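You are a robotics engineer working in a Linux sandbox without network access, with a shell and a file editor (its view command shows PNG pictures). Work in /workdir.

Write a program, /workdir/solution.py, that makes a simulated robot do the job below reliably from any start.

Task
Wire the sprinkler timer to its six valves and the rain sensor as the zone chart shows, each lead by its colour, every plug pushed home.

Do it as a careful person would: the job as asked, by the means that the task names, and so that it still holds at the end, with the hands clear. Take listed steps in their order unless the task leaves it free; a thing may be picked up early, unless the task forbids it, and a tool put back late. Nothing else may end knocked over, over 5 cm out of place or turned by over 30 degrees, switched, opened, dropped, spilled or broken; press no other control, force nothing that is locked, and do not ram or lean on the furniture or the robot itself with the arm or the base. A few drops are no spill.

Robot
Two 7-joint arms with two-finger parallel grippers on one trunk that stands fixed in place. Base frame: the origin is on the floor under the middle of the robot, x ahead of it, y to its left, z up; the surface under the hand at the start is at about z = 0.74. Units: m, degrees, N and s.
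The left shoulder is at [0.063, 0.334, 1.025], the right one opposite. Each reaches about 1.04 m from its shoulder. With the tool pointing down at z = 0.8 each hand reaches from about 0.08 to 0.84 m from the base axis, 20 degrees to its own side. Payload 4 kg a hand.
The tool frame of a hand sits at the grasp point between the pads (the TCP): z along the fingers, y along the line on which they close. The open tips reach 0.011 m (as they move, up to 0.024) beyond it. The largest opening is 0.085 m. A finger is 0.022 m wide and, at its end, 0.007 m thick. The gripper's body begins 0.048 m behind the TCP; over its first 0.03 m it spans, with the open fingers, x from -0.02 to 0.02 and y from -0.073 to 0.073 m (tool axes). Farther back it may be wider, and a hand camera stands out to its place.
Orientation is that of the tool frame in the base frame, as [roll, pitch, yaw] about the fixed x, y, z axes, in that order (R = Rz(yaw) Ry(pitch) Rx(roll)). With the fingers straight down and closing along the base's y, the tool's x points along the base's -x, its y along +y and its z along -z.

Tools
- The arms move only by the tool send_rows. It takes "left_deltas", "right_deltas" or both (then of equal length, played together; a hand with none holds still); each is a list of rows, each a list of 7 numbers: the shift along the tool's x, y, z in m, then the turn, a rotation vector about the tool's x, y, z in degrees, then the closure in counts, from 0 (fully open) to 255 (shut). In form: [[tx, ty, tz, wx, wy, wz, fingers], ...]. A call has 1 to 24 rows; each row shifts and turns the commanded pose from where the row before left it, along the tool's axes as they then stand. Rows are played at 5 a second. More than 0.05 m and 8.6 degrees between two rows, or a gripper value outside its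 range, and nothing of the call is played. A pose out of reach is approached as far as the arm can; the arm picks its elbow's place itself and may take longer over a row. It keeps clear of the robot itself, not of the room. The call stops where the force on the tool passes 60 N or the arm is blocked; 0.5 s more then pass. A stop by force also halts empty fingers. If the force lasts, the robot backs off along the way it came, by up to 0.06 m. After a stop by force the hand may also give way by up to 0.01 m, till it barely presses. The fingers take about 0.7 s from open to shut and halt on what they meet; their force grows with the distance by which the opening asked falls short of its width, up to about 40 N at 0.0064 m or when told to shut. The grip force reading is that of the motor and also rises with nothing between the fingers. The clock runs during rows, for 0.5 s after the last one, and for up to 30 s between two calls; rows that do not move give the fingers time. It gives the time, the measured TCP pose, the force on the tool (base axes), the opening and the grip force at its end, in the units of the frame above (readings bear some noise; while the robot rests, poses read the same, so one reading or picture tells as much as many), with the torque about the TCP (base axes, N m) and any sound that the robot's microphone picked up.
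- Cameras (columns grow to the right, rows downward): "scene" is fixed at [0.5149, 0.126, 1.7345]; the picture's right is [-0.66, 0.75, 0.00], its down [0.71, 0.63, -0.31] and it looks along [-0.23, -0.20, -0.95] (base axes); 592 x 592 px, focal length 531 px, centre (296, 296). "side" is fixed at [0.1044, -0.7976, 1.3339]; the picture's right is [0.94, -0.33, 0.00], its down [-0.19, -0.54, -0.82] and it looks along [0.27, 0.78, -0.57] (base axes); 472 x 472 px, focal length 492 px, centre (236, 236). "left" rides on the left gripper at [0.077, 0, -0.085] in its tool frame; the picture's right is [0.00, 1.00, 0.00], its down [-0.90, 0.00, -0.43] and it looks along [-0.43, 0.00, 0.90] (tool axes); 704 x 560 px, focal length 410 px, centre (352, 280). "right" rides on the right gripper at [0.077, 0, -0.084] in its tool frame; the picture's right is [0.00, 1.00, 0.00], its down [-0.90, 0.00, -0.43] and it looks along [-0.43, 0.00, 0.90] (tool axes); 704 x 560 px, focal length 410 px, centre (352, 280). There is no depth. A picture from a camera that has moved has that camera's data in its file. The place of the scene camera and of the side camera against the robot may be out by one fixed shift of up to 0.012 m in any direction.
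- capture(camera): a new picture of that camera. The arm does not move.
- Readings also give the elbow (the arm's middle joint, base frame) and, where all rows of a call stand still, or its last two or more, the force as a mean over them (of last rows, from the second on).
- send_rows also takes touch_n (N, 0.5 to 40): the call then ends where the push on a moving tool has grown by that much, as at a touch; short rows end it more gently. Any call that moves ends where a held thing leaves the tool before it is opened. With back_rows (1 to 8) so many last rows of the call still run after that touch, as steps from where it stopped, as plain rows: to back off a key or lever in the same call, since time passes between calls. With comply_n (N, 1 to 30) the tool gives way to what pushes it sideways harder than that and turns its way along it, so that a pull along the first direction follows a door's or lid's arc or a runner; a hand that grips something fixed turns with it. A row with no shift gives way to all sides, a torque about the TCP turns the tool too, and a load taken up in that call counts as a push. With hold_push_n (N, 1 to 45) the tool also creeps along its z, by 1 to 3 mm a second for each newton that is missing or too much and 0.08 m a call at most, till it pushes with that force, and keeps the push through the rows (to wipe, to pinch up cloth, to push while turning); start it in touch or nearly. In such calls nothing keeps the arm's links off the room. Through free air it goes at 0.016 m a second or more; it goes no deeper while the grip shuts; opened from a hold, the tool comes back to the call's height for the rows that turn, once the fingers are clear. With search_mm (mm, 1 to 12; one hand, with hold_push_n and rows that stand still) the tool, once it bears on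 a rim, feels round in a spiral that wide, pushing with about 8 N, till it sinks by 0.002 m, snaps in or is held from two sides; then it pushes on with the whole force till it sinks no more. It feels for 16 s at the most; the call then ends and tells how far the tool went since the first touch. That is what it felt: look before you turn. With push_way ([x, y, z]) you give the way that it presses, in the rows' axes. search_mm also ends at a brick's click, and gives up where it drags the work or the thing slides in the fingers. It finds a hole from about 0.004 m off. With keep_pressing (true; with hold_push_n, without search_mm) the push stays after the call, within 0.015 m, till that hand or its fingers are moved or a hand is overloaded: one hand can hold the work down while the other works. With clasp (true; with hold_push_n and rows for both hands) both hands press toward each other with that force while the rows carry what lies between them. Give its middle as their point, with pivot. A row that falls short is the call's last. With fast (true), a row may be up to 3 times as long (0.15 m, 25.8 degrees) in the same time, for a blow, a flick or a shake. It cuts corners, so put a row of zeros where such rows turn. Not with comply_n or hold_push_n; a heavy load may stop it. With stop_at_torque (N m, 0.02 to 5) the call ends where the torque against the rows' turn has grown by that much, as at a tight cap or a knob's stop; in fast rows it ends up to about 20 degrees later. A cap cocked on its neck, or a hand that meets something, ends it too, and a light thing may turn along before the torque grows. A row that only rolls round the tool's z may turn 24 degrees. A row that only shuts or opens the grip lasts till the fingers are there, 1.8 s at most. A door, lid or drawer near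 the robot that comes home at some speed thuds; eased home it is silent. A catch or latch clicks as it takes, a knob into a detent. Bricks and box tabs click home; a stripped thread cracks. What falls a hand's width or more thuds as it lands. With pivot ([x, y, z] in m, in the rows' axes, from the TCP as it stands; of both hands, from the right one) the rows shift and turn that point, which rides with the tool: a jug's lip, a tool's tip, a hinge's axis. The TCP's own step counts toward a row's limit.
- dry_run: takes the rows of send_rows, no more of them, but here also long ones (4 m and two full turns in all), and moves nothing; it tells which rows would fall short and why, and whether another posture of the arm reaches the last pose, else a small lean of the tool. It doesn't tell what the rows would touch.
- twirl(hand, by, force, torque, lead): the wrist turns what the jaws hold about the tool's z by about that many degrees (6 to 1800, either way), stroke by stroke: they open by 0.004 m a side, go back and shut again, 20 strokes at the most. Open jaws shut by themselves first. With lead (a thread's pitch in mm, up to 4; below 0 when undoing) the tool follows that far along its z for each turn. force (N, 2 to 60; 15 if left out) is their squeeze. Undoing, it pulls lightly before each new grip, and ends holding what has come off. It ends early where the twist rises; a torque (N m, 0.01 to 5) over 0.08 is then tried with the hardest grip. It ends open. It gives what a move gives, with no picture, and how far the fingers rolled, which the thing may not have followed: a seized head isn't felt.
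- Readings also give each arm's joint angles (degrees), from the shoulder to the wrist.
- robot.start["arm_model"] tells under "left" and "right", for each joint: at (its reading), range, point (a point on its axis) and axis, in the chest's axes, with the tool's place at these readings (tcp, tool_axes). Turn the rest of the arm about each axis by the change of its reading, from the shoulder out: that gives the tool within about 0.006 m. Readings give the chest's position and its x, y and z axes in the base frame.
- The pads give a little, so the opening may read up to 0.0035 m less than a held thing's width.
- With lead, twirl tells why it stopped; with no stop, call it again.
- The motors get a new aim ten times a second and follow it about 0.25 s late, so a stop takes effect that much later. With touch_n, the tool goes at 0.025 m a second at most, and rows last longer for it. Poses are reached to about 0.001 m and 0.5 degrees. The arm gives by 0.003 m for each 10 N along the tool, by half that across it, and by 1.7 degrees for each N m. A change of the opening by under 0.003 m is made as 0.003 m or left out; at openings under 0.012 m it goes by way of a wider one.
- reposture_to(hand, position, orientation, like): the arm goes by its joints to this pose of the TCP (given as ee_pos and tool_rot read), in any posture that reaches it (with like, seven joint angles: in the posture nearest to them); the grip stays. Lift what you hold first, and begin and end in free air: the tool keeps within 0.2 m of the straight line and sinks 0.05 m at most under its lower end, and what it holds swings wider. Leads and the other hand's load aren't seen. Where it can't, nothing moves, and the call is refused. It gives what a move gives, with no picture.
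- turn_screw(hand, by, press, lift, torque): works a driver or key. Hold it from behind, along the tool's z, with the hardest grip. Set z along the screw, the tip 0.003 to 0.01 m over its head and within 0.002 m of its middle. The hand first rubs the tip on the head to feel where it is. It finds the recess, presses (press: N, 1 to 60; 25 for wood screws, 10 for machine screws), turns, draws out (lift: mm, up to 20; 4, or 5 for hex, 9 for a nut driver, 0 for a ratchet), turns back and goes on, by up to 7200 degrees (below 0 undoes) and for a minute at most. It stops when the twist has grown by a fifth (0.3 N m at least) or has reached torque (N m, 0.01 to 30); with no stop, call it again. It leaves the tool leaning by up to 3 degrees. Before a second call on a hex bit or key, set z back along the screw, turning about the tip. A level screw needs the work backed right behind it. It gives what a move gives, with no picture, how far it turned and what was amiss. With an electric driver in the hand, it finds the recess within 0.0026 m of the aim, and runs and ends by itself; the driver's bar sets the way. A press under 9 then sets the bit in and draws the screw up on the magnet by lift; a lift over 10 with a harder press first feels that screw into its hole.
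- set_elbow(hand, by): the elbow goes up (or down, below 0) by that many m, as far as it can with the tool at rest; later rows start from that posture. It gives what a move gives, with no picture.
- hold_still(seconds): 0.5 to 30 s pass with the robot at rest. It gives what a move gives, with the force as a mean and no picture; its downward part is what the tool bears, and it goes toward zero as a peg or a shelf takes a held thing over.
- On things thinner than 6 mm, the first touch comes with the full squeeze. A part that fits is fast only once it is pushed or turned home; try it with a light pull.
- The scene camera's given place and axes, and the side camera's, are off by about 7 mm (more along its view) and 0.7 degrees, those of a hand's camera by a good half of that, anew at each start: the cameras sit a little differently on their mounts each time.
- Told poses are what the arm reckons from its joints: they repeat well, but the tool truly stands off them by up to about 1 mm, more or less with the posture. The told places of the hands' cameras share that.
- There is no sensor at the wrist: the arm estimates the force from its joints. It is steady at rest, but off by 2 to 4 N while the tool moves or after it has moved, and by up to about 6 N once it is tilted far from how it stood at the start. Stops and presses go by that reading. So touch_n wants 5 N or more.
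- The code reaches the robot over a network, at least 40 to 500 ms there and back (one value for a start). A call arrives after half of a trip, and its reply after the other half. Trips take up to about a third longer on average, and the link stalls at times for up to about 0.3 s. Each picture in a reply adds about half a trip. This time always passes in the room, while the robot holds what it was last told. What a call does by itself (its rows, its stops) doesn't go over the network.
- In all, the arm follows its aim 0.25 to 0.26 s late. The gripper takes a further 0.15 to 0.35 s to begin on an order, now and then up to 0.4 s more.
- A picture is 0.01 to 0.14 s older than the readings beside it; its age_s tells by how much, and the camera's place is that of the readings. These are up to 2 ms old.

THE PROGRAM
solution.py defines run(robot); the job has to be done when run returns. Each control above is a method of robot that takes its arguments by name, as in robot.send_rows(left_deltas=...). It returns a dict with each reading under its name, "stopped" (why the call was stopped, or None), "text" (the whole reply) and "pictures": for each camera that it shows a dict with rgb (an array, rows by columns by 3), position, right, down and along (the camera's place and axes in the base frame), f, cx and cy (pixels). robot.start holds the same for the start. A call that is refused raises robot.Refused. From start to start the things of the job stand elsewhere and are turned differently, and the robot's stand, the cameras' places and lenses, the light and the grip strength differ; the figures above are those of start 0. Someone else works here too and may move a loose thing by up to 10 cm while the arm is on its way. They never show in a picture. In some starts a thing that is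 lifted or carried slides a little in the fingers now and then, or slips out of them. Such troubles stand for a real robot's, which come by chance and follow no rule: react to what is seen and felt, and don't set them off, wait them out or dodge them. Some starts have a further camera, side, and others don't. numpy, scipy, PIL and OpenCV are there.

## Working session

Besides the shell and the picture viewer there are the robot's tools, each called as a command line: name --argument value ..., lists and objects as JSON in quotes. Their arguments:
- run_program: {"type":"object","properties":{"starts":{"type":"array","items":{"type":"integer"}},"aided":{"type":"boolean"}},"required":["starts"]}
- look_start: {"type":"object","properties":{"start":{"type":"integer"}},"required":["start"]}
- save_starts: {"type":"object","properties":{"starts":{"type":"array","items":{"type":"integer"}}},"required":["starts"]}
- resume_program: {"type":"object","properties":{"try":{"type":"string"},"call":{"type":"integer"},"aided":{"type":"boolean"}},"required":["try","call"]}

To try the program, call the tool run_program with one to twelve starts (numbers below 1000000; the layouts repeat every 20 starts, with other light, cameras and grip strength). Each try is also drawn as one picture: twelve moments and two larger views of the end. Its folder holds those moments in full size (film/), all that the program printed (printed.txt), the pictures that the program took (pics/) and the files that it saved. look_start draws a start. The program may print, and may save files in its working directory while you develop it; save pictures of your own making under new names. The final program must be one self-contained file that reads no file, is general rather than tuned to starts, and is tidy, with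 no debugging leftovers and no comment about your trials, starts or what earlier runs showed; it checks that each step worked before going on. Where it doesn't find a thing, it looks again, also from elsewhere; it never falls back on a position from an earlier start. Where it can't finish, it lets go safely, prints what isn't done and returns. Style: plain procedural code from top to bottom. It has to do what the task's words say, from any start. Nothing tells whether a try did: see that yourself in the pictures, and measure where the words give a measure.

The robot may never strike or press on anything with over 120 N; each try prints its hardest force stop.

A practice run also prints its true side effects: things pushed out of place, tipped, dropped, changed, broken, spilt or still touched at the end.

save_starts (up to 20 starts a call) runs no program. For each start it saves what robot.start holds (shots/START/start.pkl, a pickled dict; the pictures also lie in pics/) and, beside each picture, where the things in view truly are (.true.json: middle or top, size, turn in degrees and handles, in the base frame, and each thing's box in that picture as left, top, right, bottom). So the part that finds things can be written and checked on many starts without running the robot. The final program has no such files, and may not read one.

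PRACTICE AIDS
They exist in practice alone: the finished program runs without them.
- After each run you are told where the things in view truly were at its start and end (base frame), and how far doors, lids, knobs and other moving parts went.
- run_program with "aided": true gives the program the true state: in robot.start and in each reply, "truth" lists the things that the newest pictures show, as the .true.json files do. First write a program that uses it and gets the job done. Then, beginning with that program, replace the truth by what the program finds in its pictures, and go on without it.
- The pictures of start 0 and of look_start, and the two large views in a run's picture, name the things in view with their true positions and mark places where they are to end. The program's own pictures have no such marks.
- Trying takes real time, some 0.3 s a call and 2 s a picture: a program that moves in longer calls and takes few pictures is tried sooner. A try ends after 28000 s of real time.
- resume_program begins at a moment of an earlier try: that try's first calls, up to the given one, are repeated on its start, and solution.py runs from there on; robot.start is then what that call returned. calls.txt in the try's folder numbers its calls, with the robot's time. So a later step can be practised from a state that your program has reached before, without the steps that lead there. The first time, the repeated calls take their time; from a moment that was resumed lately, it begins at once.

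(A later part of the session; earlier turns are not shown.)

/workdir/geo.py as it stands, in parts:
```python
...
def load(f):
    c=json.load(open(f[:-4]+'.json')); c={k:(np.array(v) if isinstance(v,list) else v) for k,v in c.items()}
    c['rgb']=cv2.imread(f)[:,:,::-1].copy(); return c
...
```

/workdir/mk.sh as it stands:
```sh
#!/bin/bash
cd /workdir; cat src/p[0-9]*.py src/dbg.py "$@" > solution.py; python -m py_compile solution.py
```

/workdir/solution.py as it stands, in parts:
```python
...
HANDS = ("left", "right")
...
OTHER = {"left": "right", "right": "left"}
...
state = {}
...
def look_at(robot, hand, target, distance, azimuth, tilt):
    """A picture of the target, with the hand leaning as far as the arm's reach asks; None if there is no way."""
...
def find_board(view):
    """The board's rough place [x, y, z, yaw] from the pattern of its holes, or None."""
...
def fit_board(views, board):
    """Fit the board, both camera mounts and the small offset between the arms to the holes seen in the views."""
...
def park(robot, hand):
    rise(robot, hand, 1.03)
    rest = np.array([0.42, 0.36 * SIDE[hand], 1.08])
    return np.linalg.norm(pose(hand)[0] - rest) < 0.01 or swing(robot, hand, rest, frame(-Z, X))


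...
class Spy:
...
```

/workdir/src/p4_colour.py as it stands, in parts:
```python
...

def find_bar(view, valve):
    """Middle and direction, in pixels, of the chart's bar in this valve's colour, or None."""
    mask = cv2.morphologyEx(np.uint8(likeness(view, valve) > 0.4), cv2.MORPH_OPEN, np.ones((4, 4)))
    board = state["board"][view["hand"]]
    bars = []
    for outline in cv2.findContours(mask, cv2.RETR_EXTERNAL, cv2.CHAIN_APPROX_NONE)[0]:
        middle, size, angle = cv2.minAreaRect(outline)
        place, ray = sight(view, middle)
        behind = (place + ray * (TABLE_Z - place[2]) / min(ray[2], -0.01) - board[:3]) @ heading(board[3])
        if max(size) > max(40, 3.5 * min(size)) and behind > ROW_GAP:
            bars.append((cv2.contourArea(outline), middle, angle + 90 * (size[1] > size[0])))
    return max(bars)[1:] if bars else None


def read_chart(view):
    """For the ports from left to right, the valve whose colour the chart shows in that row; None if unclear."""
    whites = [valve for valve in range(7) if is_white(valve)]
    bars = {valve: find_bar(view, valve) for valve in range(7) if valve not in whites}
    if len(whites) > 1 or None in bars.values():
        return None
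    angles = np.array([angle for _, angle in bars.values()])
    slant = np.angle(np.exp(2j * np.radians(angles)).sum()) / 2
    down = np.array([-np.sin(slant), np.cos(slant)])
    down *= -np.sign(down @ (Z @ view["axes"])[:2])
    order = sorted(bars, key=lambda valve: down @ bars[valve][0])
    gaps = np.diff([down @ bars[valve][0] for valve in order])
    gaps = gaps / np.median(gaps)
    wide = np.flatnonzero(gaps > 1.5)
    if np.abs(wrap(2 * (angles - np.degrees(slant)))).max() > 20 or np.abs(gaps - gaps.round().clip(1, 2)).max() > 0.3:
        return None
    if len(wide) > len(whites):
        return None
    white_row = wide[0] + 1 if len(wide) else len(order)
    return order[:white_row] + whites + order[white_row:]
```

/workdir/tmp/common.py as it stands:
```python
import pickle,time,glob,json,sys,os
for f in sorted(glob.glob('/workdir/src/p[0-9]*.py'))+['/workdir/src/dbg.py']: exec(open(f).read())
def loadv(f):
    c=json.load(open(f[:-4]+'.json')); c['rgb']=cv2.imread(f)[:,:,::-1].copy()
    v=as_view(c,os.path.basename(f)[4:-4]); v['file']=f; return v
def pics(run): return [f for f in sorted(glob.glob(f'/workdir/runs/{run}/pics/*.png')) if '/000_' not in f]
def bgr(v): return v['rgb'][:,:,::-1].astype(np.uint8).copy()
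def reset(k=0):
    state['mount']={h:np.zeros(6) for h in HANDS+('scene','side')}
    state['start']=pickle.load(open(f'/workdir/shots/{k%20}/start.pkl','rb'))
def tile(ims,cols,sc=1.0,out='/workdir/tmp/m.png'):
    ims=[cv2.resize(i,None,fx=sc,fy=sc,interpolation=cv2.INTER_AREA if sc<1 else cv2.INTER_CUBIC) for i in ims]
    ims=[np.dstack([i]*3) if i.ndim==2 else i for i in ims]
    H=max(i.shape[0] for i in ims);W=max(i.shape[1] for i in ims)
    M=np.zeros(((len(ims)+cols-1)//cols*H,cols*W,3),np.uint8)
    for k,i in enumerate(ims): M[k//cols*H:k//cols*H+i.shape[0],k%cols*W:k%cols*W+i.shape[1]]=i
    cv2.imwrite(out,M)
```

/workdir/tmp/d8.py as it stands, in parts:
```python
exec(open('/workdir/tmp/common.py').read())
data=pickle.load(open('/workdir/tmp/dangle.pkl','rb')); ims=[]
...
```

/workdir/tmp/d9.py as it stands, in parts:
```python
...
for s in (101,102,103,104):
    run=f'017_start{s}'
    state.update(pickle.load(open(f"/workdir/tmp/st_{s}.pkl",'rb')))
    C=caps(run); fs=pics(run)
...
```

View /workdir/tmp/m.png

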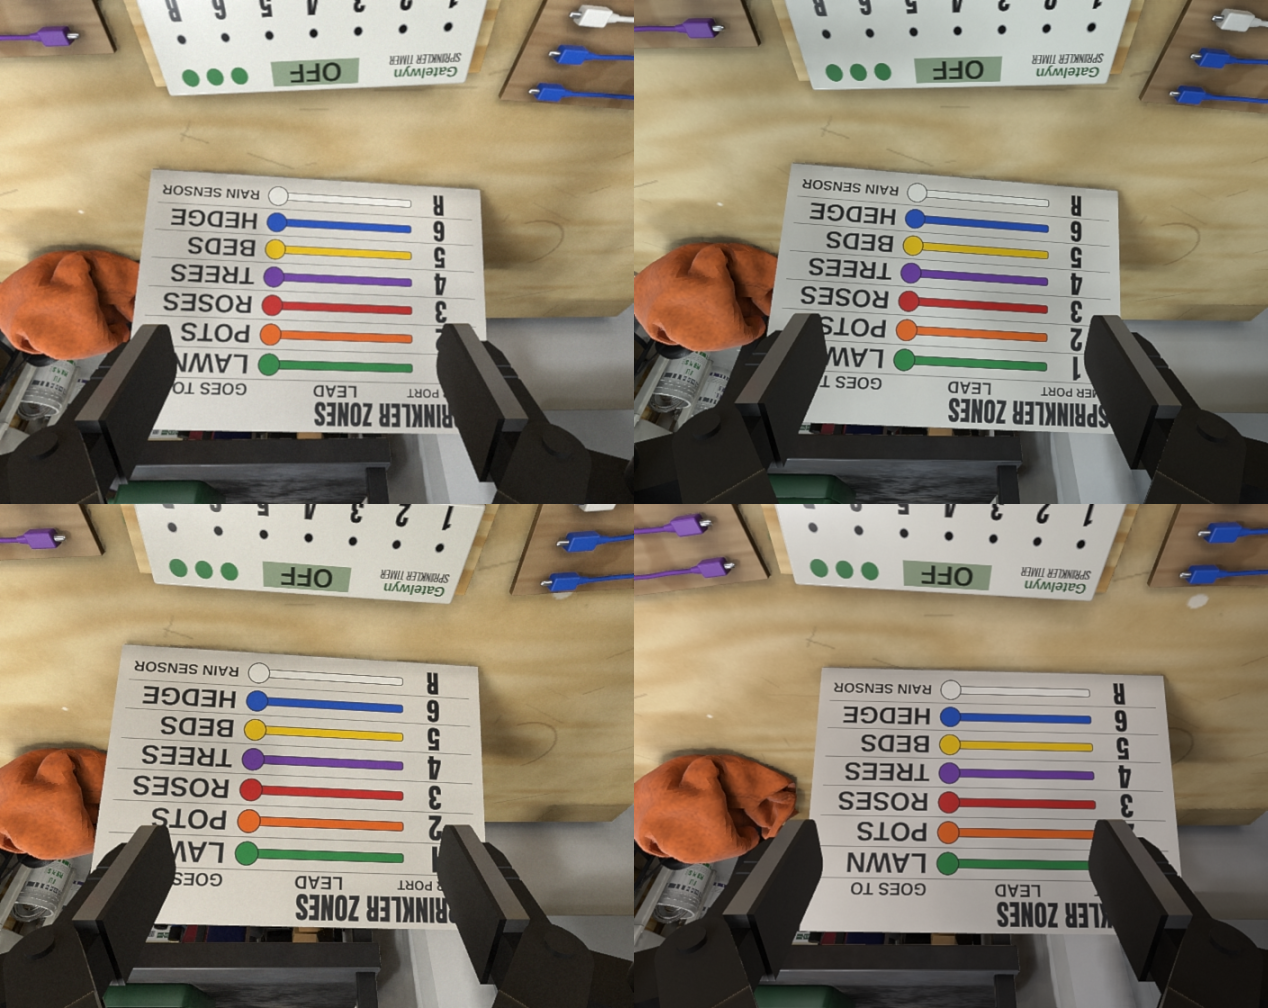

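```bash
cd /workdir; python - <<'E'
def sub(path, old, new, count=1):
    s=open(path).read(); assert old in s, (path, old); open(path,'w').write(s.replace(old,new,count))
p='/workdir/src/p4_colour.py'
sub(p,'''def find_bar(view, valve):
    """Middle and direction, in pixels, of the chart's bar in this valve's colour, or None."""''','''def find_bars(view, valve):
    """Middle and direction, in pixels, of each bar in this valve's colour behind the board."""''')
sub(p,'''            bars.append((cv2.contourArea(outline), middle, angle + 90 * (size[1] > size[0])))
    return max(bars)[1:] if bars else None''','''            bars.append((middle, angle + 90 * (size[1] > size[0])))
    return bars''')
sub(p,'''    bars = {valve: find_bar(view, valve) for valve in range(7) if valve not in whites}
    if len(whites) > 1 or None in bars.values():
        return None
''','''    options = {valve: find_bars(view, valve) for valve in range(7) if valve not in whites}
    if len(whites) > 1 or not all(options.values()):
        return None
    centre = np.median([np.mean([middle for middle, _ in bars], axis=0) for bars in options.values()], axis=0)
    bars = {valve: min(options[valve], key=lambda bar: np.linalg.norm(bar[0] - centre)) for valve in options}
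''')
exec(open('/workdir/tmp/common.py').read())
for s in (101,102,103,104):
    state.update(pickle.load(open(f"/workdir/tmp/st_{s}.pkl",'rb')))
    for f in pics(f'017_start{s}')[7:9]: print(f[-30:],read_chart(loadv(f)))
    vs=[loadv(f) for f in pics(f'017_start{s}')[:7]]; b0=state['board']['left'].copy(); print(fit_board(vs,find_board(vs[0])),(state['board']['left']-b0)*1000)
E
./mk.sh; python -m pyflakes solution.py
```

```text
17_start101/pics/036_right.png [1, 4, 0, 5, 2, 3, 6]
017_start101/pics/042_left.png [1, 4, 0, 5, 2, 3, 6]
True [ 0.0001 -0.0002 -0.0319  1.4759]
17_start102/pics/036_right.png [1, 4, 0, 5, 2, 3, 6]
017_start102/pics/042_left.png [1, 4, 0, 5, 2, 3, 6]
True [ 0.0004 -0.0006 -0.1569 -0.5393]
17_start103/pics/036_right.png [1, 4, 0, 5, 2, 3, 6]
017_start103/pics/042_left.png None
True [-0.0266 -0.0082  0.0359 11.1283]
17_start104/pics/036_right.png [1, 4, 0, 5, 2, 3, 6]
017_start104/pics/042_left.png None
True [-0.0111 -0.0085 -0.0545  5.8456]
python3.13: No module named pyflakes
```

run_program --starts '[105,106,107,108]' --aided false

```text
start 105: the program ran to its end; ended at 1341 s after 836 calls; force stops 0; side effects: none; picture: runs/021_start105/film.png
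truly, at the start (base frame, m): orange lead middle [0.347, -0.476, 0.752]; orange plug middle [0.329, -0.376, 0.755], turned -161.0 degrees; orange plug middle [0.365, -0.375, 0.755], turned -54.0 degrees; yellow lead middle [0.302, 0.187, 0.752]; yellow plug middle [0.282, 0.088, 0.755], turned -107.0 degrees; yellow plug middle [0.318, 0.087, 0.755], turned -67.0 degrees; red lead middle [0.37, 0.187, 0.752]; red plug middle [0.35, 0.086, 0.755], turned -50.0 degrees; red plug middle [0.386, 0.086, 0.755], turned -83.0 degrees; white lead middle [0.438, 0.185, 0.752]; white plug middle [0.418, 0.085, 0.755], turned -73.0 degrees; white plug middle [0.454, 0.084, 0.755], turned -31.0 degrees; green lead middle [0.415, -0.475, 0.752]; green plug middle [0.397, -0.375, 0.755], turned -77.0 degrees; green plug middle [0.433, -0.375, 0.755], turned 2.0 degrees; blue lead middle [0.506, 0.184, 0.752]
truly, at the end (base frame, m): orange lead middle [0.42, -0.105, 0.856]; orange plug middle [0.505, -0.07, 0.802], turned 105.0 degrees; orange plug middle [0.409, -0.197, 0.83], turned 98.0 degrees; yellow lead middle [0.454, -0.168, 0.903]; yellow plug middle [0.515, -0.177, 0.802], turned 75.0 degrees; yellow plug middle [0.401, -0.107, 0.831], turned 95.0 degrees; red lead middle [0.432, -0.104, 0.875]; red plug middle [0.509, -0.106, 0.802], turned 75.0 degrees; red plug middle [0.392, -0.018, 0.83], turned 94.0 degrees; white lead middle [0.488, -0.306, 0.894]; white plug middle [0.522, -0.249, 0.802], turned 77.0 degrees; white plug middle [0.417, -0.286, 0.83], turned 95.0 degrees; green lead middle [0.434, 0.007, 0.856]; green plug middle [0.502, -0.034, 0.803], turned 101.0 degrees; green plug middle [0.396, -0.062, 0.831], turned 98.0 degrees; blue lead middle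 [0.452, -0.22, 0.896]

start 106: the program ran to its end; ended at 1353 s after 864 calls; force stops 0; side effects: none; picture: runs/021_start106/film.png
truly, at the start (base frame, m): orange lead middle [0.316, -0.391, 0.752]; orange plug middle [0.295, -0.291, 0.755], turned -160.0 degrees; orange plug middle [0.331, -0.29, 0.755], turned -53.0 degrees; yellow lead middle [0.268, 0.297, 0.752]; yellow plug middle [0.25, 0.197, 0.755], turned -106.0 degrees; yellow plug middle [0.286, 0.197, 0.755], turned -66.0 degrees; red lead middle [0.336, 0.298, 0.752]; red plug middle [0.318, 0.197, 0.755], turned -49.0 degrees; red plug middle [0.354, 0.197, 0.755], turned -82.0 degrees; white lead middle [0.404, 0.298, 0.752]; white plug middle [0.386, 0.197, 0.755], turned -72.0 degrees; white plug middle [0.422, 0.197, 0.755], turned -30.0 degrees; green lead middle [0.384, -0.388, 0.752]; green plug middle [0.363, -0.289, 0.755], turned -75.0 degrees; green plug middle [0.399, -0.288, 0.755], turned 4.0 degrees; blue lead middle [0.472, 0.298, 0.752]
truly, at the end (base frame, m): orange lead middle [0.365, -0.024, 0.83]; orange plug middle [0.337, -0.081, 0.831], turned 88.0 degrees; orange plug middle [0.446, 0.035, 0.802], turned 108.0 degrees; yellow lead middle [0.373, -0.035, 0.869]; yellow plug middle [0.338, 0.01, 0.83], turned 90.0 degrees; yellow plug middle [0.445, -0.072, 0.802], turned 75.0 degrees; red lead middle [0.355, 0.017, 0.846]; red plug middle [0.446, -0.001, 0.802], turned 75.0 degrees; red plug middle [0.339, 0.099, 0.83], turned 89.0 degrees; white lead middle [0.406, -0.211, 0.878]; white plug middle [0.445, -0.145, 0.803], turned 77.0 degrees; white plug middle [0.336, -0.171, 0.83], turned 89.0 degrees; green lead middle [0.379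, 0.101, 0.825]; green plug middle [0.446, 0.072, 0.803], turned 100.0 degrees; green plug middle [0.338, 0.054, 0.831], turned 94.0 degrees; blue lead middle [0.367, -0.12, 0.873]

start 107: the program ran to its end; ended at 1399 s after 804 calls; force stops 0; side effects: none; picture: runs/021_start107/film.png
truly, at the start (base frame, m): orange lead middle [0.352, -0.378, 0.752]; orange plug middle [0.334, -0.277, 0.755], turned -162.0 degrees; orange plug middle [0.37, -0.277, 0.755], turned -54.0 degrees; yellow lead middle [0.318, 0.297, 0.752]; yellow plug middle [0.3, 0.197, 0.755], turned -106.0 degrees; yellow plug middle [0.336, 0.197, 0.755], turned -66.0 degrees; red lead middle [0.386, 0.298, 0.752]; red plug middle [0.368, 0.197, 0.755], turned -49.0 degrees; red plug middle [0.404, 0.197, 0.755], turned -82.0 degrees; white lead middle [0.454, 0.298, 0.752]; white plug middle [0.436, 0.197, 0.755], turned -72.0 degrees; white plug middle [0.472, 0.197, 0.755], turned -30.0 degrees; green lead middle [0.42, -0.377, 0.752]; green plug middle [0.402, -0.277, 0.755], turned -77.0 degrees; green plug middle [0.438, -0.277, 0.755], turned 2.0 degrees; blue lead middle [0.522, 0.298, 0.752]
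truly, at the end (base frame, m): orange lead middle [0.393, 0.006, 0.855]; orange plug middle [0.477, 0.044, 0.803], turned 105.0 degrees; orange plug middle [0.383, -0.085, 0.831], turned 99.0 degrees; yellow lead middle [0.429, -0.053, 0.904]; yellow plug middle [0.49, -0.064, 0.802], turned 74.0 degrees; yellow plug middle [0.373, 0.005, 0.83], turned 96.0 degrees; red lead middle [0.404, 0.008, 0.875]; red plug middle [0.482, 0.008, 0.803], turned 75.0 degrees; red plug middle [0.363, 0.094, 0.83], turned 96.0 degrees; white lead middle [0.465, -0.192, 0.895]; white plug middle [0.498, -0.136, 0.803], turned 78.0 degrees; white plug middle [0.393, -0.174, 0.83], turned 96.0 degrees; green lead middle [0.41, 0.116, 0.855]; green plug middle [0.474, 0.08, 0.802], turned 103.0 degrees; green plug middle [0.368, 0.05, 0.831], turned 99.0 degrees; blue lead middle [0.427, -0.108, 0.896]

start 108: the program ran to its end; ended at 1331 s after 841 calls; force stops 0; side effects: none; picture: runs/021_start108/film.png
truly, at the start (base frame, m): orange lead middle [0.352, -0.328, 0.752]; orange plug middle [0.334, -0.227, 0.755], turned -162.0 degrees; orange plug middle [0.37, -0.227, 0.755], turned -54.0 degrees; yellow lead middle [0.321, 0.352, 0.752]; yellow plug middle [0.298, 0.253, 0.755], turned -109.0 degrees; yellow plug middle [0.334, 0.251, 0.755], turned -69.0 degrees; red lead middle [0.389, 0.349, 0.752]; red plug middle [0.366, 0.249, 0.755], turned -52.0 degrees; red plug middle [0.402, 0.247, 0.755], turned -85.0 degrees; white lead middle [0.456, 0.346, 0.752]; white plug middle [0.434, 0.246, 0.755], turned -75.0 degrees; white plug middle [0.469, 0.244, 0.755], turned -33.0 degrees; green lead middle [0.42, -0.327, 0.752]; green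 plug middle [0.402, -0.227, 0.755], turned -77.0 degrees; green plug middle [0.438, -0.227, 0.755], turned 2.0 degrees; blue lead middle [0.525, 0.342, 0.752]
truly, at the end (base frame, m): orange lead middle [0.423, 0.037, 0.844]; orange plug middle [0.508, 0.073, 0.802], turned 105.0 degrees; orange plug middle [0.406, -0.05, 0.831], turned 96.0 degrees; yellow lead middle [0.448, -0.029, 0.899]; yellow plug middle [0.514, -0.035, 0.802], turned 75.0 degrees; yellow plug middle [0.401, 0.04, 0.83], turned 93.0 degrees; red lead middle [0.416, 0.046, 0.859]; red plug middle [0.509, 0.037, 0.802], turned 75.0 degrees; red plug middle [0.396, 0.13, 0.83], turned 92.0 degrees; white lead middle [0.481, -0.163, 0.893]; white plug middle [0.517, -0.107, 0.802], turned 77.0 degrees; white plug middle [0.41, -0.14, 0.83], turned 93.0 degrees; green lead middle [0.442, 0.151, 0.869]; green plug middle [0.506, 0.109, 0.802], turned 101.0 degrees; green plug middle [0.399, 0.085, 0.83], turned 96.0 degrees; blue lead middle [0.447, -0.078, 0.892]
```

```bash
cd /workdir; cp -r runs/021_* keep/; cp -r src src_021; cat > tmp/sumry.sh <<'E'
#!/bin/bash
for d in "$@"; do echo "== $d"; grep -E "LEAD|SEAT|RIM|FAILED|DANGLE|REFUSED|stopped|CHART|Trace|Error|Not done|pop|thud" $d/printed.txt | awk '/LEAD/{printf "\n%-7s", $3; next} /^RIM/{printf " rim %.1f", $2; next} /^DANGLE/{printf " dang %.2f", $2; next} /^SEAT/{printf " %s:%.1f", substr($2,1,1), $NF; next} {printf "\n   %s\n", substr($0,1,220)} END{print ""}'; done
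E
tmp/sumry.sh runs/021_*; python - <<'E'
import re,sys,glob
for run in sorted(glob.glob('/workdir/runs/021_*')):
    print('==',run); tr=[]; lead=None
    for l in open(f'{run}/printed.txt'):
        if l.startswith('==== LEAD'): lead=l.split()[2]
        if l.startswith('AIM'): tr=[]
        m=re.match(r'  #\d+ \S+ send \w \[(.*?)\].*? F \[(.*?)\]',l)
        if m: tr.append((float(m[1].split(',')[2]),float(m[2].split(',')[2]),'snap' in l))
        if l.startswith('SEAT'):
            z0=tr[-2][0]; f0=tr[0][1]
            print(f'{lead:7}',l.split()[1][:4],' '.join(f'{(z-z0)*1000:.1f}:{f-f0:.0f}'+('*' if s else '') for z,f,s in tr)[-150:])
E
```

```text
== runs/021_start105

   CHART [1, 4, 0, 5, 2, 3, 6]

purple  dang 1.00 rim 9.7 F:-0.5 F:-0.8 T:8.6 rim 14.9 T:9.4
green   dang 1.00 rim 8.7 T:9.2 rim 11.6 T:9.1
orange 
     #287 480.1 send r [0.3272, -0.3599, 0.7796] [-180, 0, -90] F [2.1, 0.6, 2.3] w 0.0264 q [-8, 28, -1, 139, 2, 12, -85] ["stopped in row 5 (right hand): the force on the tool changed by as much as was asked; the commande
 dang 1.00 rim 9.6 T:9.2 rim 13.2 T:9.4
blue    dang 1.00 rim 11.4 T:9.7 rim 10.4 T:9.6
white   dang 0.99 rim 11.1 T:9.1 rim 9.3 T:9.2
red     dang 1.00 rim 9.8 T:9.6 rim 8.9 T:9.7
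yellow  dang 1.00 rim 11.5 T:9.8 rim 9.6 T:8.9
== runs/021_start106

   CHART [1, 4, 0, 5, 2, 3, 6]

purple  dang 1.00 rim 6.4 T:9.4 rim 7.7 T:9.5
green   dang 1.00 rim 5.8 T:9.4 rim 8.7 T:9.2
orange  dang 0.90 rim 6.3 T:9.2 rim 7.5 T:9.3
blue    dang 0.99 rim 6.1 T:9.4 rim 7.4 F:6.2 rim 7.2 T:10.0
white   dang 0.96 rim 4.7 F:0.5 T:9.1 rim 6.4 T:9.4
red     dang 1.00 rim 5.5 T:9.5 rim 5.6 T:9.3
yellow  dang 0.92 rim 6.6 T:9.2 rim 4.6 T:9.2
== runs/021_start107

   CHART [1, 4, 0, 5, 2, 3, 6]

purple  dang 0.99 rim 13.9 T:9.6 rim 18.9 T:9.5
green   dang 1.00 rim 13.6 T:9.0 rim 16.0 T:9.1
orange  dang 1.00 rim 14.3 T:9.2 rim 15.4 T:9.1
blue    dang 1.00 rim 14.2 T:9.0 rim 13.0 T:9.3
white   dang 0.93 rim 14.8 T:9.2 rim 12.6 T:9.4
red     dang 0.99 rim 13.3 F:0.0 T:8.3 rim 13.5 T:9.4
yellow  dang 0.99 rim 13.2 F:1.1 T:9.5 rim 13.8 T:9.5
== runs/021_start108

   CHART [1, 4, 0, 5, 2, 3, 6]

purple  dang 1.00 rim 5.9 T:9.3 rim 8.8 T:9.1
green   dang 1.00 rim 6.8 T:9.4 rim 9.1 T:9.4
orange  dang 1.00 rim 7.1 T:9.3 rim 9.3 T:9.1
blue    dang 1.00 rim 6.9 T:9.6 rim 7.2 T:9.8
white   dang 0.86 rim 4.8 T:9.2 rim 6.3 T:9.4
red     dang 0.99 rim 7.8 T:9.4 rim 5.7 T:9.3
yellow  dang 0.97 rim 7.8 T:9.5 rim 6.2 T:9.7
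== /workdir/runs/021_start105
purple  Fals 0.1:0 0.1:3 0.0:5 0.0:9 0.0:11 0.0:0
purple  Fals 0.0:0 0.0:3 0.0:6 0.0:8 0.0:11 0.0:0
purple  True 9.2:0 8.7:2 7.7:4 7.1:6 7.0:8 5.9:10 5.5:12 5.2:14 4.9:16 4.3:19 0.1:16* 0.0:18 0.1:-1
purple  True 9.2:0 9.1:2 9.1:4 6.6:4 6.6:5 5.8:7 5.2:10 4.9:12 4.5:14 4.1:15 0.7:14* 0.0:15 0.0:-1
green   True 8.8:0 8.0:2 7.2:4 6.6:7 5.5:8 5.2:11 4.6:14 4.2:16 0.0:14* 0.0:17 0.0:0
green   True 8.5:0 8.4:2 6.6:3 5.8:5 5.3:7 4.2:10 3.7:12 0.1:9* 0.0:13 0.0:-1
orange  True 8.6:0 7.7:2 6.8:4 5.9:6 5.5:8 4.9:11 4.3:13 3.8:15 0.9:15* 0.0:16 0.0:2
orange  True 9.2:0 8.2:2 7.0:3 6.6:4 5.6:7 4.9:8 4.4:10 2.5:10 0.9:10* 0.0:12 0.0:-0
blue    True 8.4:0 7.4:2 6.3:3 5.8:5 4.7:8 3.0:9 1.6:8* 0.0:11 0.0:2
blue    True 9.4:0 8.3:2 7.5:4 6.7:7 5.5:10 4.8:12 4.3:16 1.8:13 0.0:15* 0.0:20 0.0:-0
white   True 8.7:0 7.9:2 6.9:4 6.4:7 5.4:10 4.6:12 4.1:14 2.5:13 0.2:13* 0.0:17 0.0:-1
white   True 8.6:0 7.8:3 7.3:6 6.4:9 5.4:13 4.7:16 4.0:18 3.5:21 0.3:16* 0.0:20 0.0:0
red     True 8.8:0 8.4:2 6.7:3 5.7:4 5.0:8 4.3:9 2.2:10 0.5:11* 0.0:14 0.0:1
red     True 9.6:0 8.2:1 7.0:4 6.2:6 5.4:8 4.9:11 4.2:14 0.8:11* 0.0:14 0.0:0
yellow  True 9.8:0 8.9:-3 8.0:-0 7.3:2 6.8:2 5.9:7 5.4:10 4.8:13 4.2:16 0.0:13* 0.0:15 0.0:-4
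yellow  True 9.2:0 7.7:3 6.6:5 6.3:8 5.2:10 4.9:14 4.4:18 4.0:20 3.4:24 1.9:23 0.1:25* 0.0:27 0.0:1
== /workdir/runs/021_start106
purple  True 9.0:0 8.4:2 7.4:4 6.8:6 5.5:8 5.1:11 4.8:14 4.4:17 3.8:19 0.0:17* 0.0:21 0.0:2
purple  True 9.1:0 8.6:2 7.8:3 6.9:6 6.5:9 5.4:10 5.0:13 5.0:16 4.5:18 0.0:15* 0.0:18 0.0:-0
green   True 8.7:0 7.1:2 6.3:4 5.0:7 4.3:9 1.9:8 0.4:8* 0.0:12 0.0:1
green   True 8.6:0 6.9:1 5.6:4 4.9:6 3.7:9 1.8:8 0.2:8* 0.0:14 0.0:0
orange  True 9.2:0 7.7:2 6.6:7 5.8:8 5.3:10 4.8:12 4.0:15 1.0:12* 0.0:15 0.0:-1
orange  True 9.1:0 8.2:3 7.2:6 6.4:8 5.5:10 5.1:12 4.6:16 4.3:17 3.7:20 0.6:18* 0.0:20 0.0:-0
blue    True 9.6:0 7.6:2 7.0:4 5.8:6 4.8:9 3.7:11 1.7:11 0.5:10* 0.0:14 0.0:-2
blue    Fals 7.0:0 5.6:1 4.8:3 3.4:6 2.7:8 2.0:10 1.3:13 0.0:14 0.0:19 0.0:23 1.6:2
blue    True 9.4:0 8.2:3 7.2:4 6.0:7 5.3:8 4.3:12 2.0:12 0.3:11* 0.0:16 0.0:1
white   Fals -0.1:0 0.0:4 0.0:8 0.0:13 -0.1:0
white   True 8.7:0 7.8:2 6.7:4 5.6:7 5.3:9 4.5:12 3.6:15 0.3:12* 0.0:15 0.0:0
white   True 8.7:0 7.6:2 6.6:4 5.1:4 4.2:7 1.7:7 0.0:7* 0.0:12 0.0:-1
red     True 9.5:0 8.3:2 7.0:5 6.5:8 5.6:9 5.2:12 4.6:15 4.1:17 1.6:17 0.5:18* 0.0:21 0.0:0
red     True 8.8:0 7.5:2 6.7:4 5.7:6 4.9:8 4.1:10 2.5:11 0.1:10* 0.0:12 0.0:0
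yellow  True 8.5:0 7.6:2 6.6:4 6.1:6 5.3:9 4.2:12 3.2:13 0.9:13* 0.0:15 0.0:0
yellow  True 8.4:0 7.7:2 6.6:4 5.9:6 4.8:9 4.4:10 2.1:12 0.5:12* 0.0:14 0.0:-1
== /workdir/runs/021_start107
purple  True 8.9:0 7.9:2 6.6:5 5.5:6 5.0:9 4.4:11 1.5:11* 0.0:11 -0.1:4
purple  True 9.7:0 8.3:2 7.0:4 6.7:7 5.7:9 5.2:11 4.4:13 1.4:12* 0.0:12 0.0:1
green   True 8.4:0 7.2:2 5.9:4 5.2:6 4.3:9 2.4:10 0.5:10* 0.0:13 0.0:2
green   True 8.6:0 7.4:2 6.7:3 5.9:6 4.6:8 3.6:11 2.5:12 0.6:12* 0.0:17 0.0:1
orange  True 8.1:0 7.3:1 6.3:4 5.7:6 4.9:9 4.3:12 3.3:14 0.9:14* 0.0:16 0.0:1
orange  True 8.9:0 8.2:3 7.4:5 6.9:7 6.2:10 5.0:11 4.8:14 4.5:17 4.2:19 3.7:22 0.0:19* 0.0:22 0.0:1
blue    True 8.6:0 7.2:0 6.1:3 5.0:8 4.0:11 3.5:12 1.9:11 0.0:12* 0.0:15 0.0:2
blue    True 9.3:0 8.0:2 6.7:5 5.5:9 4.7:12 4.1:15 3.0:15 0.8:15* 0.0:18 0.0:3
white   True 8.3:0 7.9:0 7.5:2 6.3:4 5.7:8 5.3:11 4.7:14 4.1:16 2.0:16 0.1:16* 0.0:21 0.0:-2
white   True 9.1:0 7.6:2 6.5:3 5.4:6 4.3:7 2.6:6 0.2:6* 0.0:11 0.0:-0
red     Fals 0.0:0 0.0:4 0.0:7 0.0:11 0.0:14 0.0:1
red     True 8.3:0 7.3:1 6.7:4 5.8:7 5.4:9 4.7:11 4.4:14 3.9:17 3.7:19 3.1:22 2.7:26 0.0:23* 0.0:27 0.0:2
red     True 9.0:0 8.2:3 7.4:4 6.7:6 5.6:9 5.0:10 4.3:12 2.8:12 0.0:12* 0.0:16 0.0:-0
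yellow  Fals 0.2:0 0.2:4 0.2:7 0.0:9 0.0:14 -0.4:-3
yellow  True 9.7:0 9.0:3 7.4:5 6.5:7 5.5:9 5.1:11 4.6:13 2.3:14 1.0:15* 0.0:16 0.0:2
yellow  True 9.4:0 8.3:2 7.0:4 6.5:7 5.2:9 4.4:12 2.0:10 0.2:9* 0.0:13 0.0:-0
== /workdir/runs/021_start108
purple  True 9.2:0 8.0:2 6.8:4 6.1:6 5.5:8 4.9:10 4.0:13 1.3:11* 0.0:12 0.0:1
purple  True 8.5:0 8.5:3 7.5:6 6.4:8 5.8:11 5.4:14 4.8:16 4.4:18 3.9:21 3.5:24 0.0:20* 0.0:23 0.0:2
green   True 9.1:0 8.2:2 7.2:5 6.6:8 6.0:10 5.1:14 4.6:16 4.1:18 1.1:16* 0.0:17 0.0:2
green   True 8.9:0 7.9:1 7.1:4 6.0:6 5.3:8 4.5:12 4.2:13 0.1:12* 0.0:15 0.0:0
orange  True 8.8:0 8.2:3 7.4:4 6.6:7 5.6:10 5.1:12 4.8:14 4.0:17 1.1:15* 0.0:17 0.0:2
orange  True 8.8:0 8.0:3 7.1:6 6.5:8 5.5:11 5.0:14 4.6:17 4.1:18 3.7:20 0.0:18* 0.0:21 0.0:2
blue    True 10.1:0 8.7:3 8.3:5 7.5:7 7.0:10 5.9:11 5.5:15 5.1:16 4.6:20 4.6:22 0.0:19* 0.0:22 0.0:-0
blue    True 10.1:0 8.1:2 7.3:3 5.9:6 5.4:8 4.7:10 3.9:12 2.7:12 0.0:10* 0.0:15 -0.1:-2
white   True 8.7:0 8.6:2 7.7:3 6.7:6 6.1:8 5.7:11 5.1:14 4.7:16 3.9:20 1.6:18* 0.0:18 0.0:-2
white   True 9.1:0 8.1:2 7.4:5 6.7:9 5.6:11 5.1:15 4.5:17 0.3:14* 0.0:18 0.0:0
red     True 9.2:0 7.7:2 6.3:4 5.7:6 4.4:8 3.2:9 2.0:9 0.5:10* 0.0:12 0.0:1
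red     True 8.9:0 8.2:2 7.2:4 6.6:7 6.0:8 5.7:11 4.9:14 4.5:15 3.8:18 0.2:15* 0.0:18 0.0:-0
yellow  True 9.3:0 8.4:1 7.3:3 6.3:5 5.6:7 4.8:10 4.3:11 0.7:9* 0.0:12 0.0:-2
yellow  True 9.5:0 8.2:1 6.9:3 6.0:4 5.2:6 4.2:9 2.4:10 0.3:10* 0.0:13 0.0:1
```

```bash
cd /workdir; for d in runs/017_* runs/021_*; do grep BOARD $d/printed.txt | sed 's/array//g; s/  */ /g' | cut -c1-260; done; python - <<'E'
exec(open('/workdir/tmp/common.py').read())
tile([cv2.imread(f)[60:420,60:660] for s in (105,106,107,108) for f in pics(f'021_start{s}')[-2:]],2,1.15)
E
```

```text
BOARD {'left': ([ 0.3762, -0.1053, 0.7408, 1.8668]), 'right': ([ 0.3773, -0.1063, 0.7408, 1.8668])} {'left': ([-0.0019, 0.0019, -0.002 , -0.0004, 0.0002, -0.002 ]), 'right': ([ 0.0035, -0.0023, 0.0017, -0.0025, -0.0008, 0.0086])}
BOARD {'left': ([ 0.3863, -0.1395, 0.7385, -4.061 ]), 'right': ([ 0.3867, -0.1398, 0.7386, -4.061 ])} {'left': ([-0.0022, 0.0019, -0.0115, -0.0036, 0.0041, 0.0026]), 'right': ([ 0.0036, -0.0017, 0.0039, 0.002 , 0.0002, 0.0033])}
BOARD {'left': ([ 0.3734, -0.1394, 0.7395, -3.645 ]), 'right': ([ 0.3733, -0.1371, 0.7395, -3.645 ])} {'left': ([ 0.0037, 0.0036, -0.002 , 0.0018, -0.0011, -0. ]), 'right': ([-0.0008, 0.0002, 0.0059, -0.0004, -0.006 , 0.0037])}
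BOARD {'left': ([ 0.3837, 0.0062, 0.7408, -0.5796]), 'right': ([ 0.3831, 0.0052, 0.7408, -0.5796])} {'left': ([-0.0006, -0.003 , 0.0001, 0.003 , -0.0077, 0.0019]), 'right': ([ 0.0008, -0.003 , -0.0039, 0.0003, 0.0031, 0.0012])}
BOARD {'left': ([ 0.4587, -0.1468, 0.7389, 5.2175]), 'right': ([ 0.4566, -0.147 , 0.739 , 5.2175])} {'left': ([0.0007, 0.0001, 0.0066, 0.0019, 0.0012, 0.0002]), 'right': ([ 0.0006, 0.0006, 0.0027, -0.0049, 0.0009, 0.001 ])}
BOARD {'left': ([ 0.3913, -0.0358, 0.7428, -0.4998]), 'right': ([ 0.3925, -0.0356, 0.7428, -0.4998])} {'left': ([ 0.0039, 0.0037, -0.0013, 0. , 0.0029, 0.0047]), 'right': ([-0.0007, 0.0036, 0.0052, 0.0012, 0.0015, -0.0022])}
BOARD {'left': ([ 0.4317, -0.034 , 0.7356, 6.2773]), 'right': ([ 0.4301, -0.035 , 0.7356, 6.2773])} {'left': ([-0.0011, -0.0023, -0.0009, -0.0023, 0.0035, 0.0013]), 'right': ([0.0007, 0.0015, 0.0004, 0.0027, 0.0028, 0.0027])}
BOARD {'left': ([ 0.4579, -0.0008, 0.7427, 2.8864]), 'right': ([ 0.4569, -0.0025, 0.7426, 2.8864])} {'left': ([-0.002 , 0.0026, 0.0099, -0.0009, -0.0061, -0.0082]), 'right': ([-0.0007, -0.004 , -0.0124, 0.0031, -0.006 , -0.0012])}
```

View /workdir/tmp/m.png

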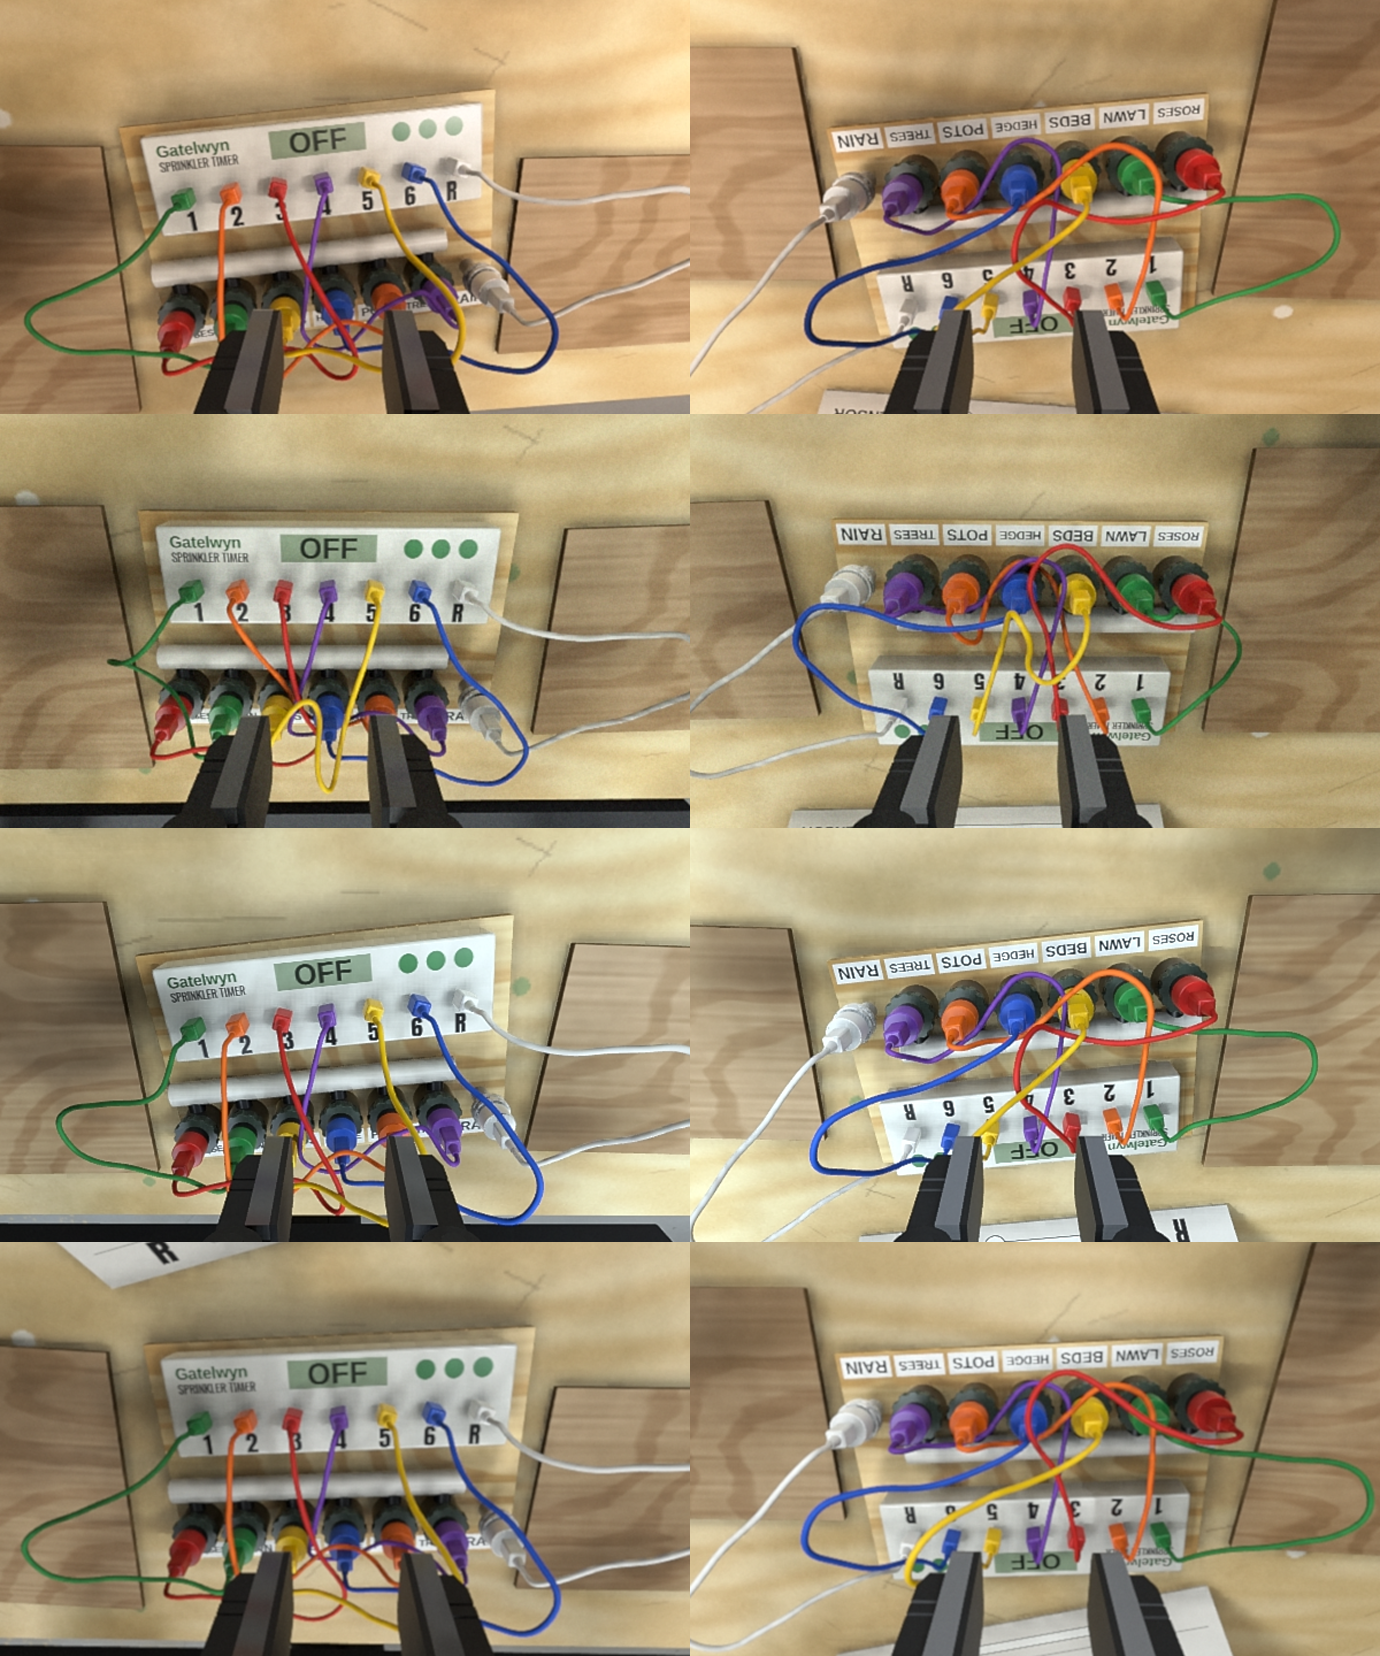

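```bash
cd /workdir; cat > src/t_survey.py <<'E'

def run(robot):
    robot=Spy(robot)
    state.update(start=robot.start, reading=robot.start, fingers={h:0 for h in HANDS})
    state["mount"] = {hand: np.zeros(6) for hand in HANDS}
    park(robot, "right")
    first = look_at(robot, "left", np.array([0.43,0,0.8]), 0.42, 180, 25)
    board = find_board(first)
    for hand in HANDS:
        park(robot, OTHER[hand])
        for az,tilt in ((-90,25),(0,25),(90,25),(180,45),(180,5)):
            print('VIEW',hand,az,tilt,look_at(robot, hand, board[:3] + 0.06 * Z, 0.31, az, tilt) is not None)
    print((' '*100+'\n')*40)
E
cp solution.py keep/solution_021.py; ./mk.sh src/t_survey.py
```

```text
(no output)
```

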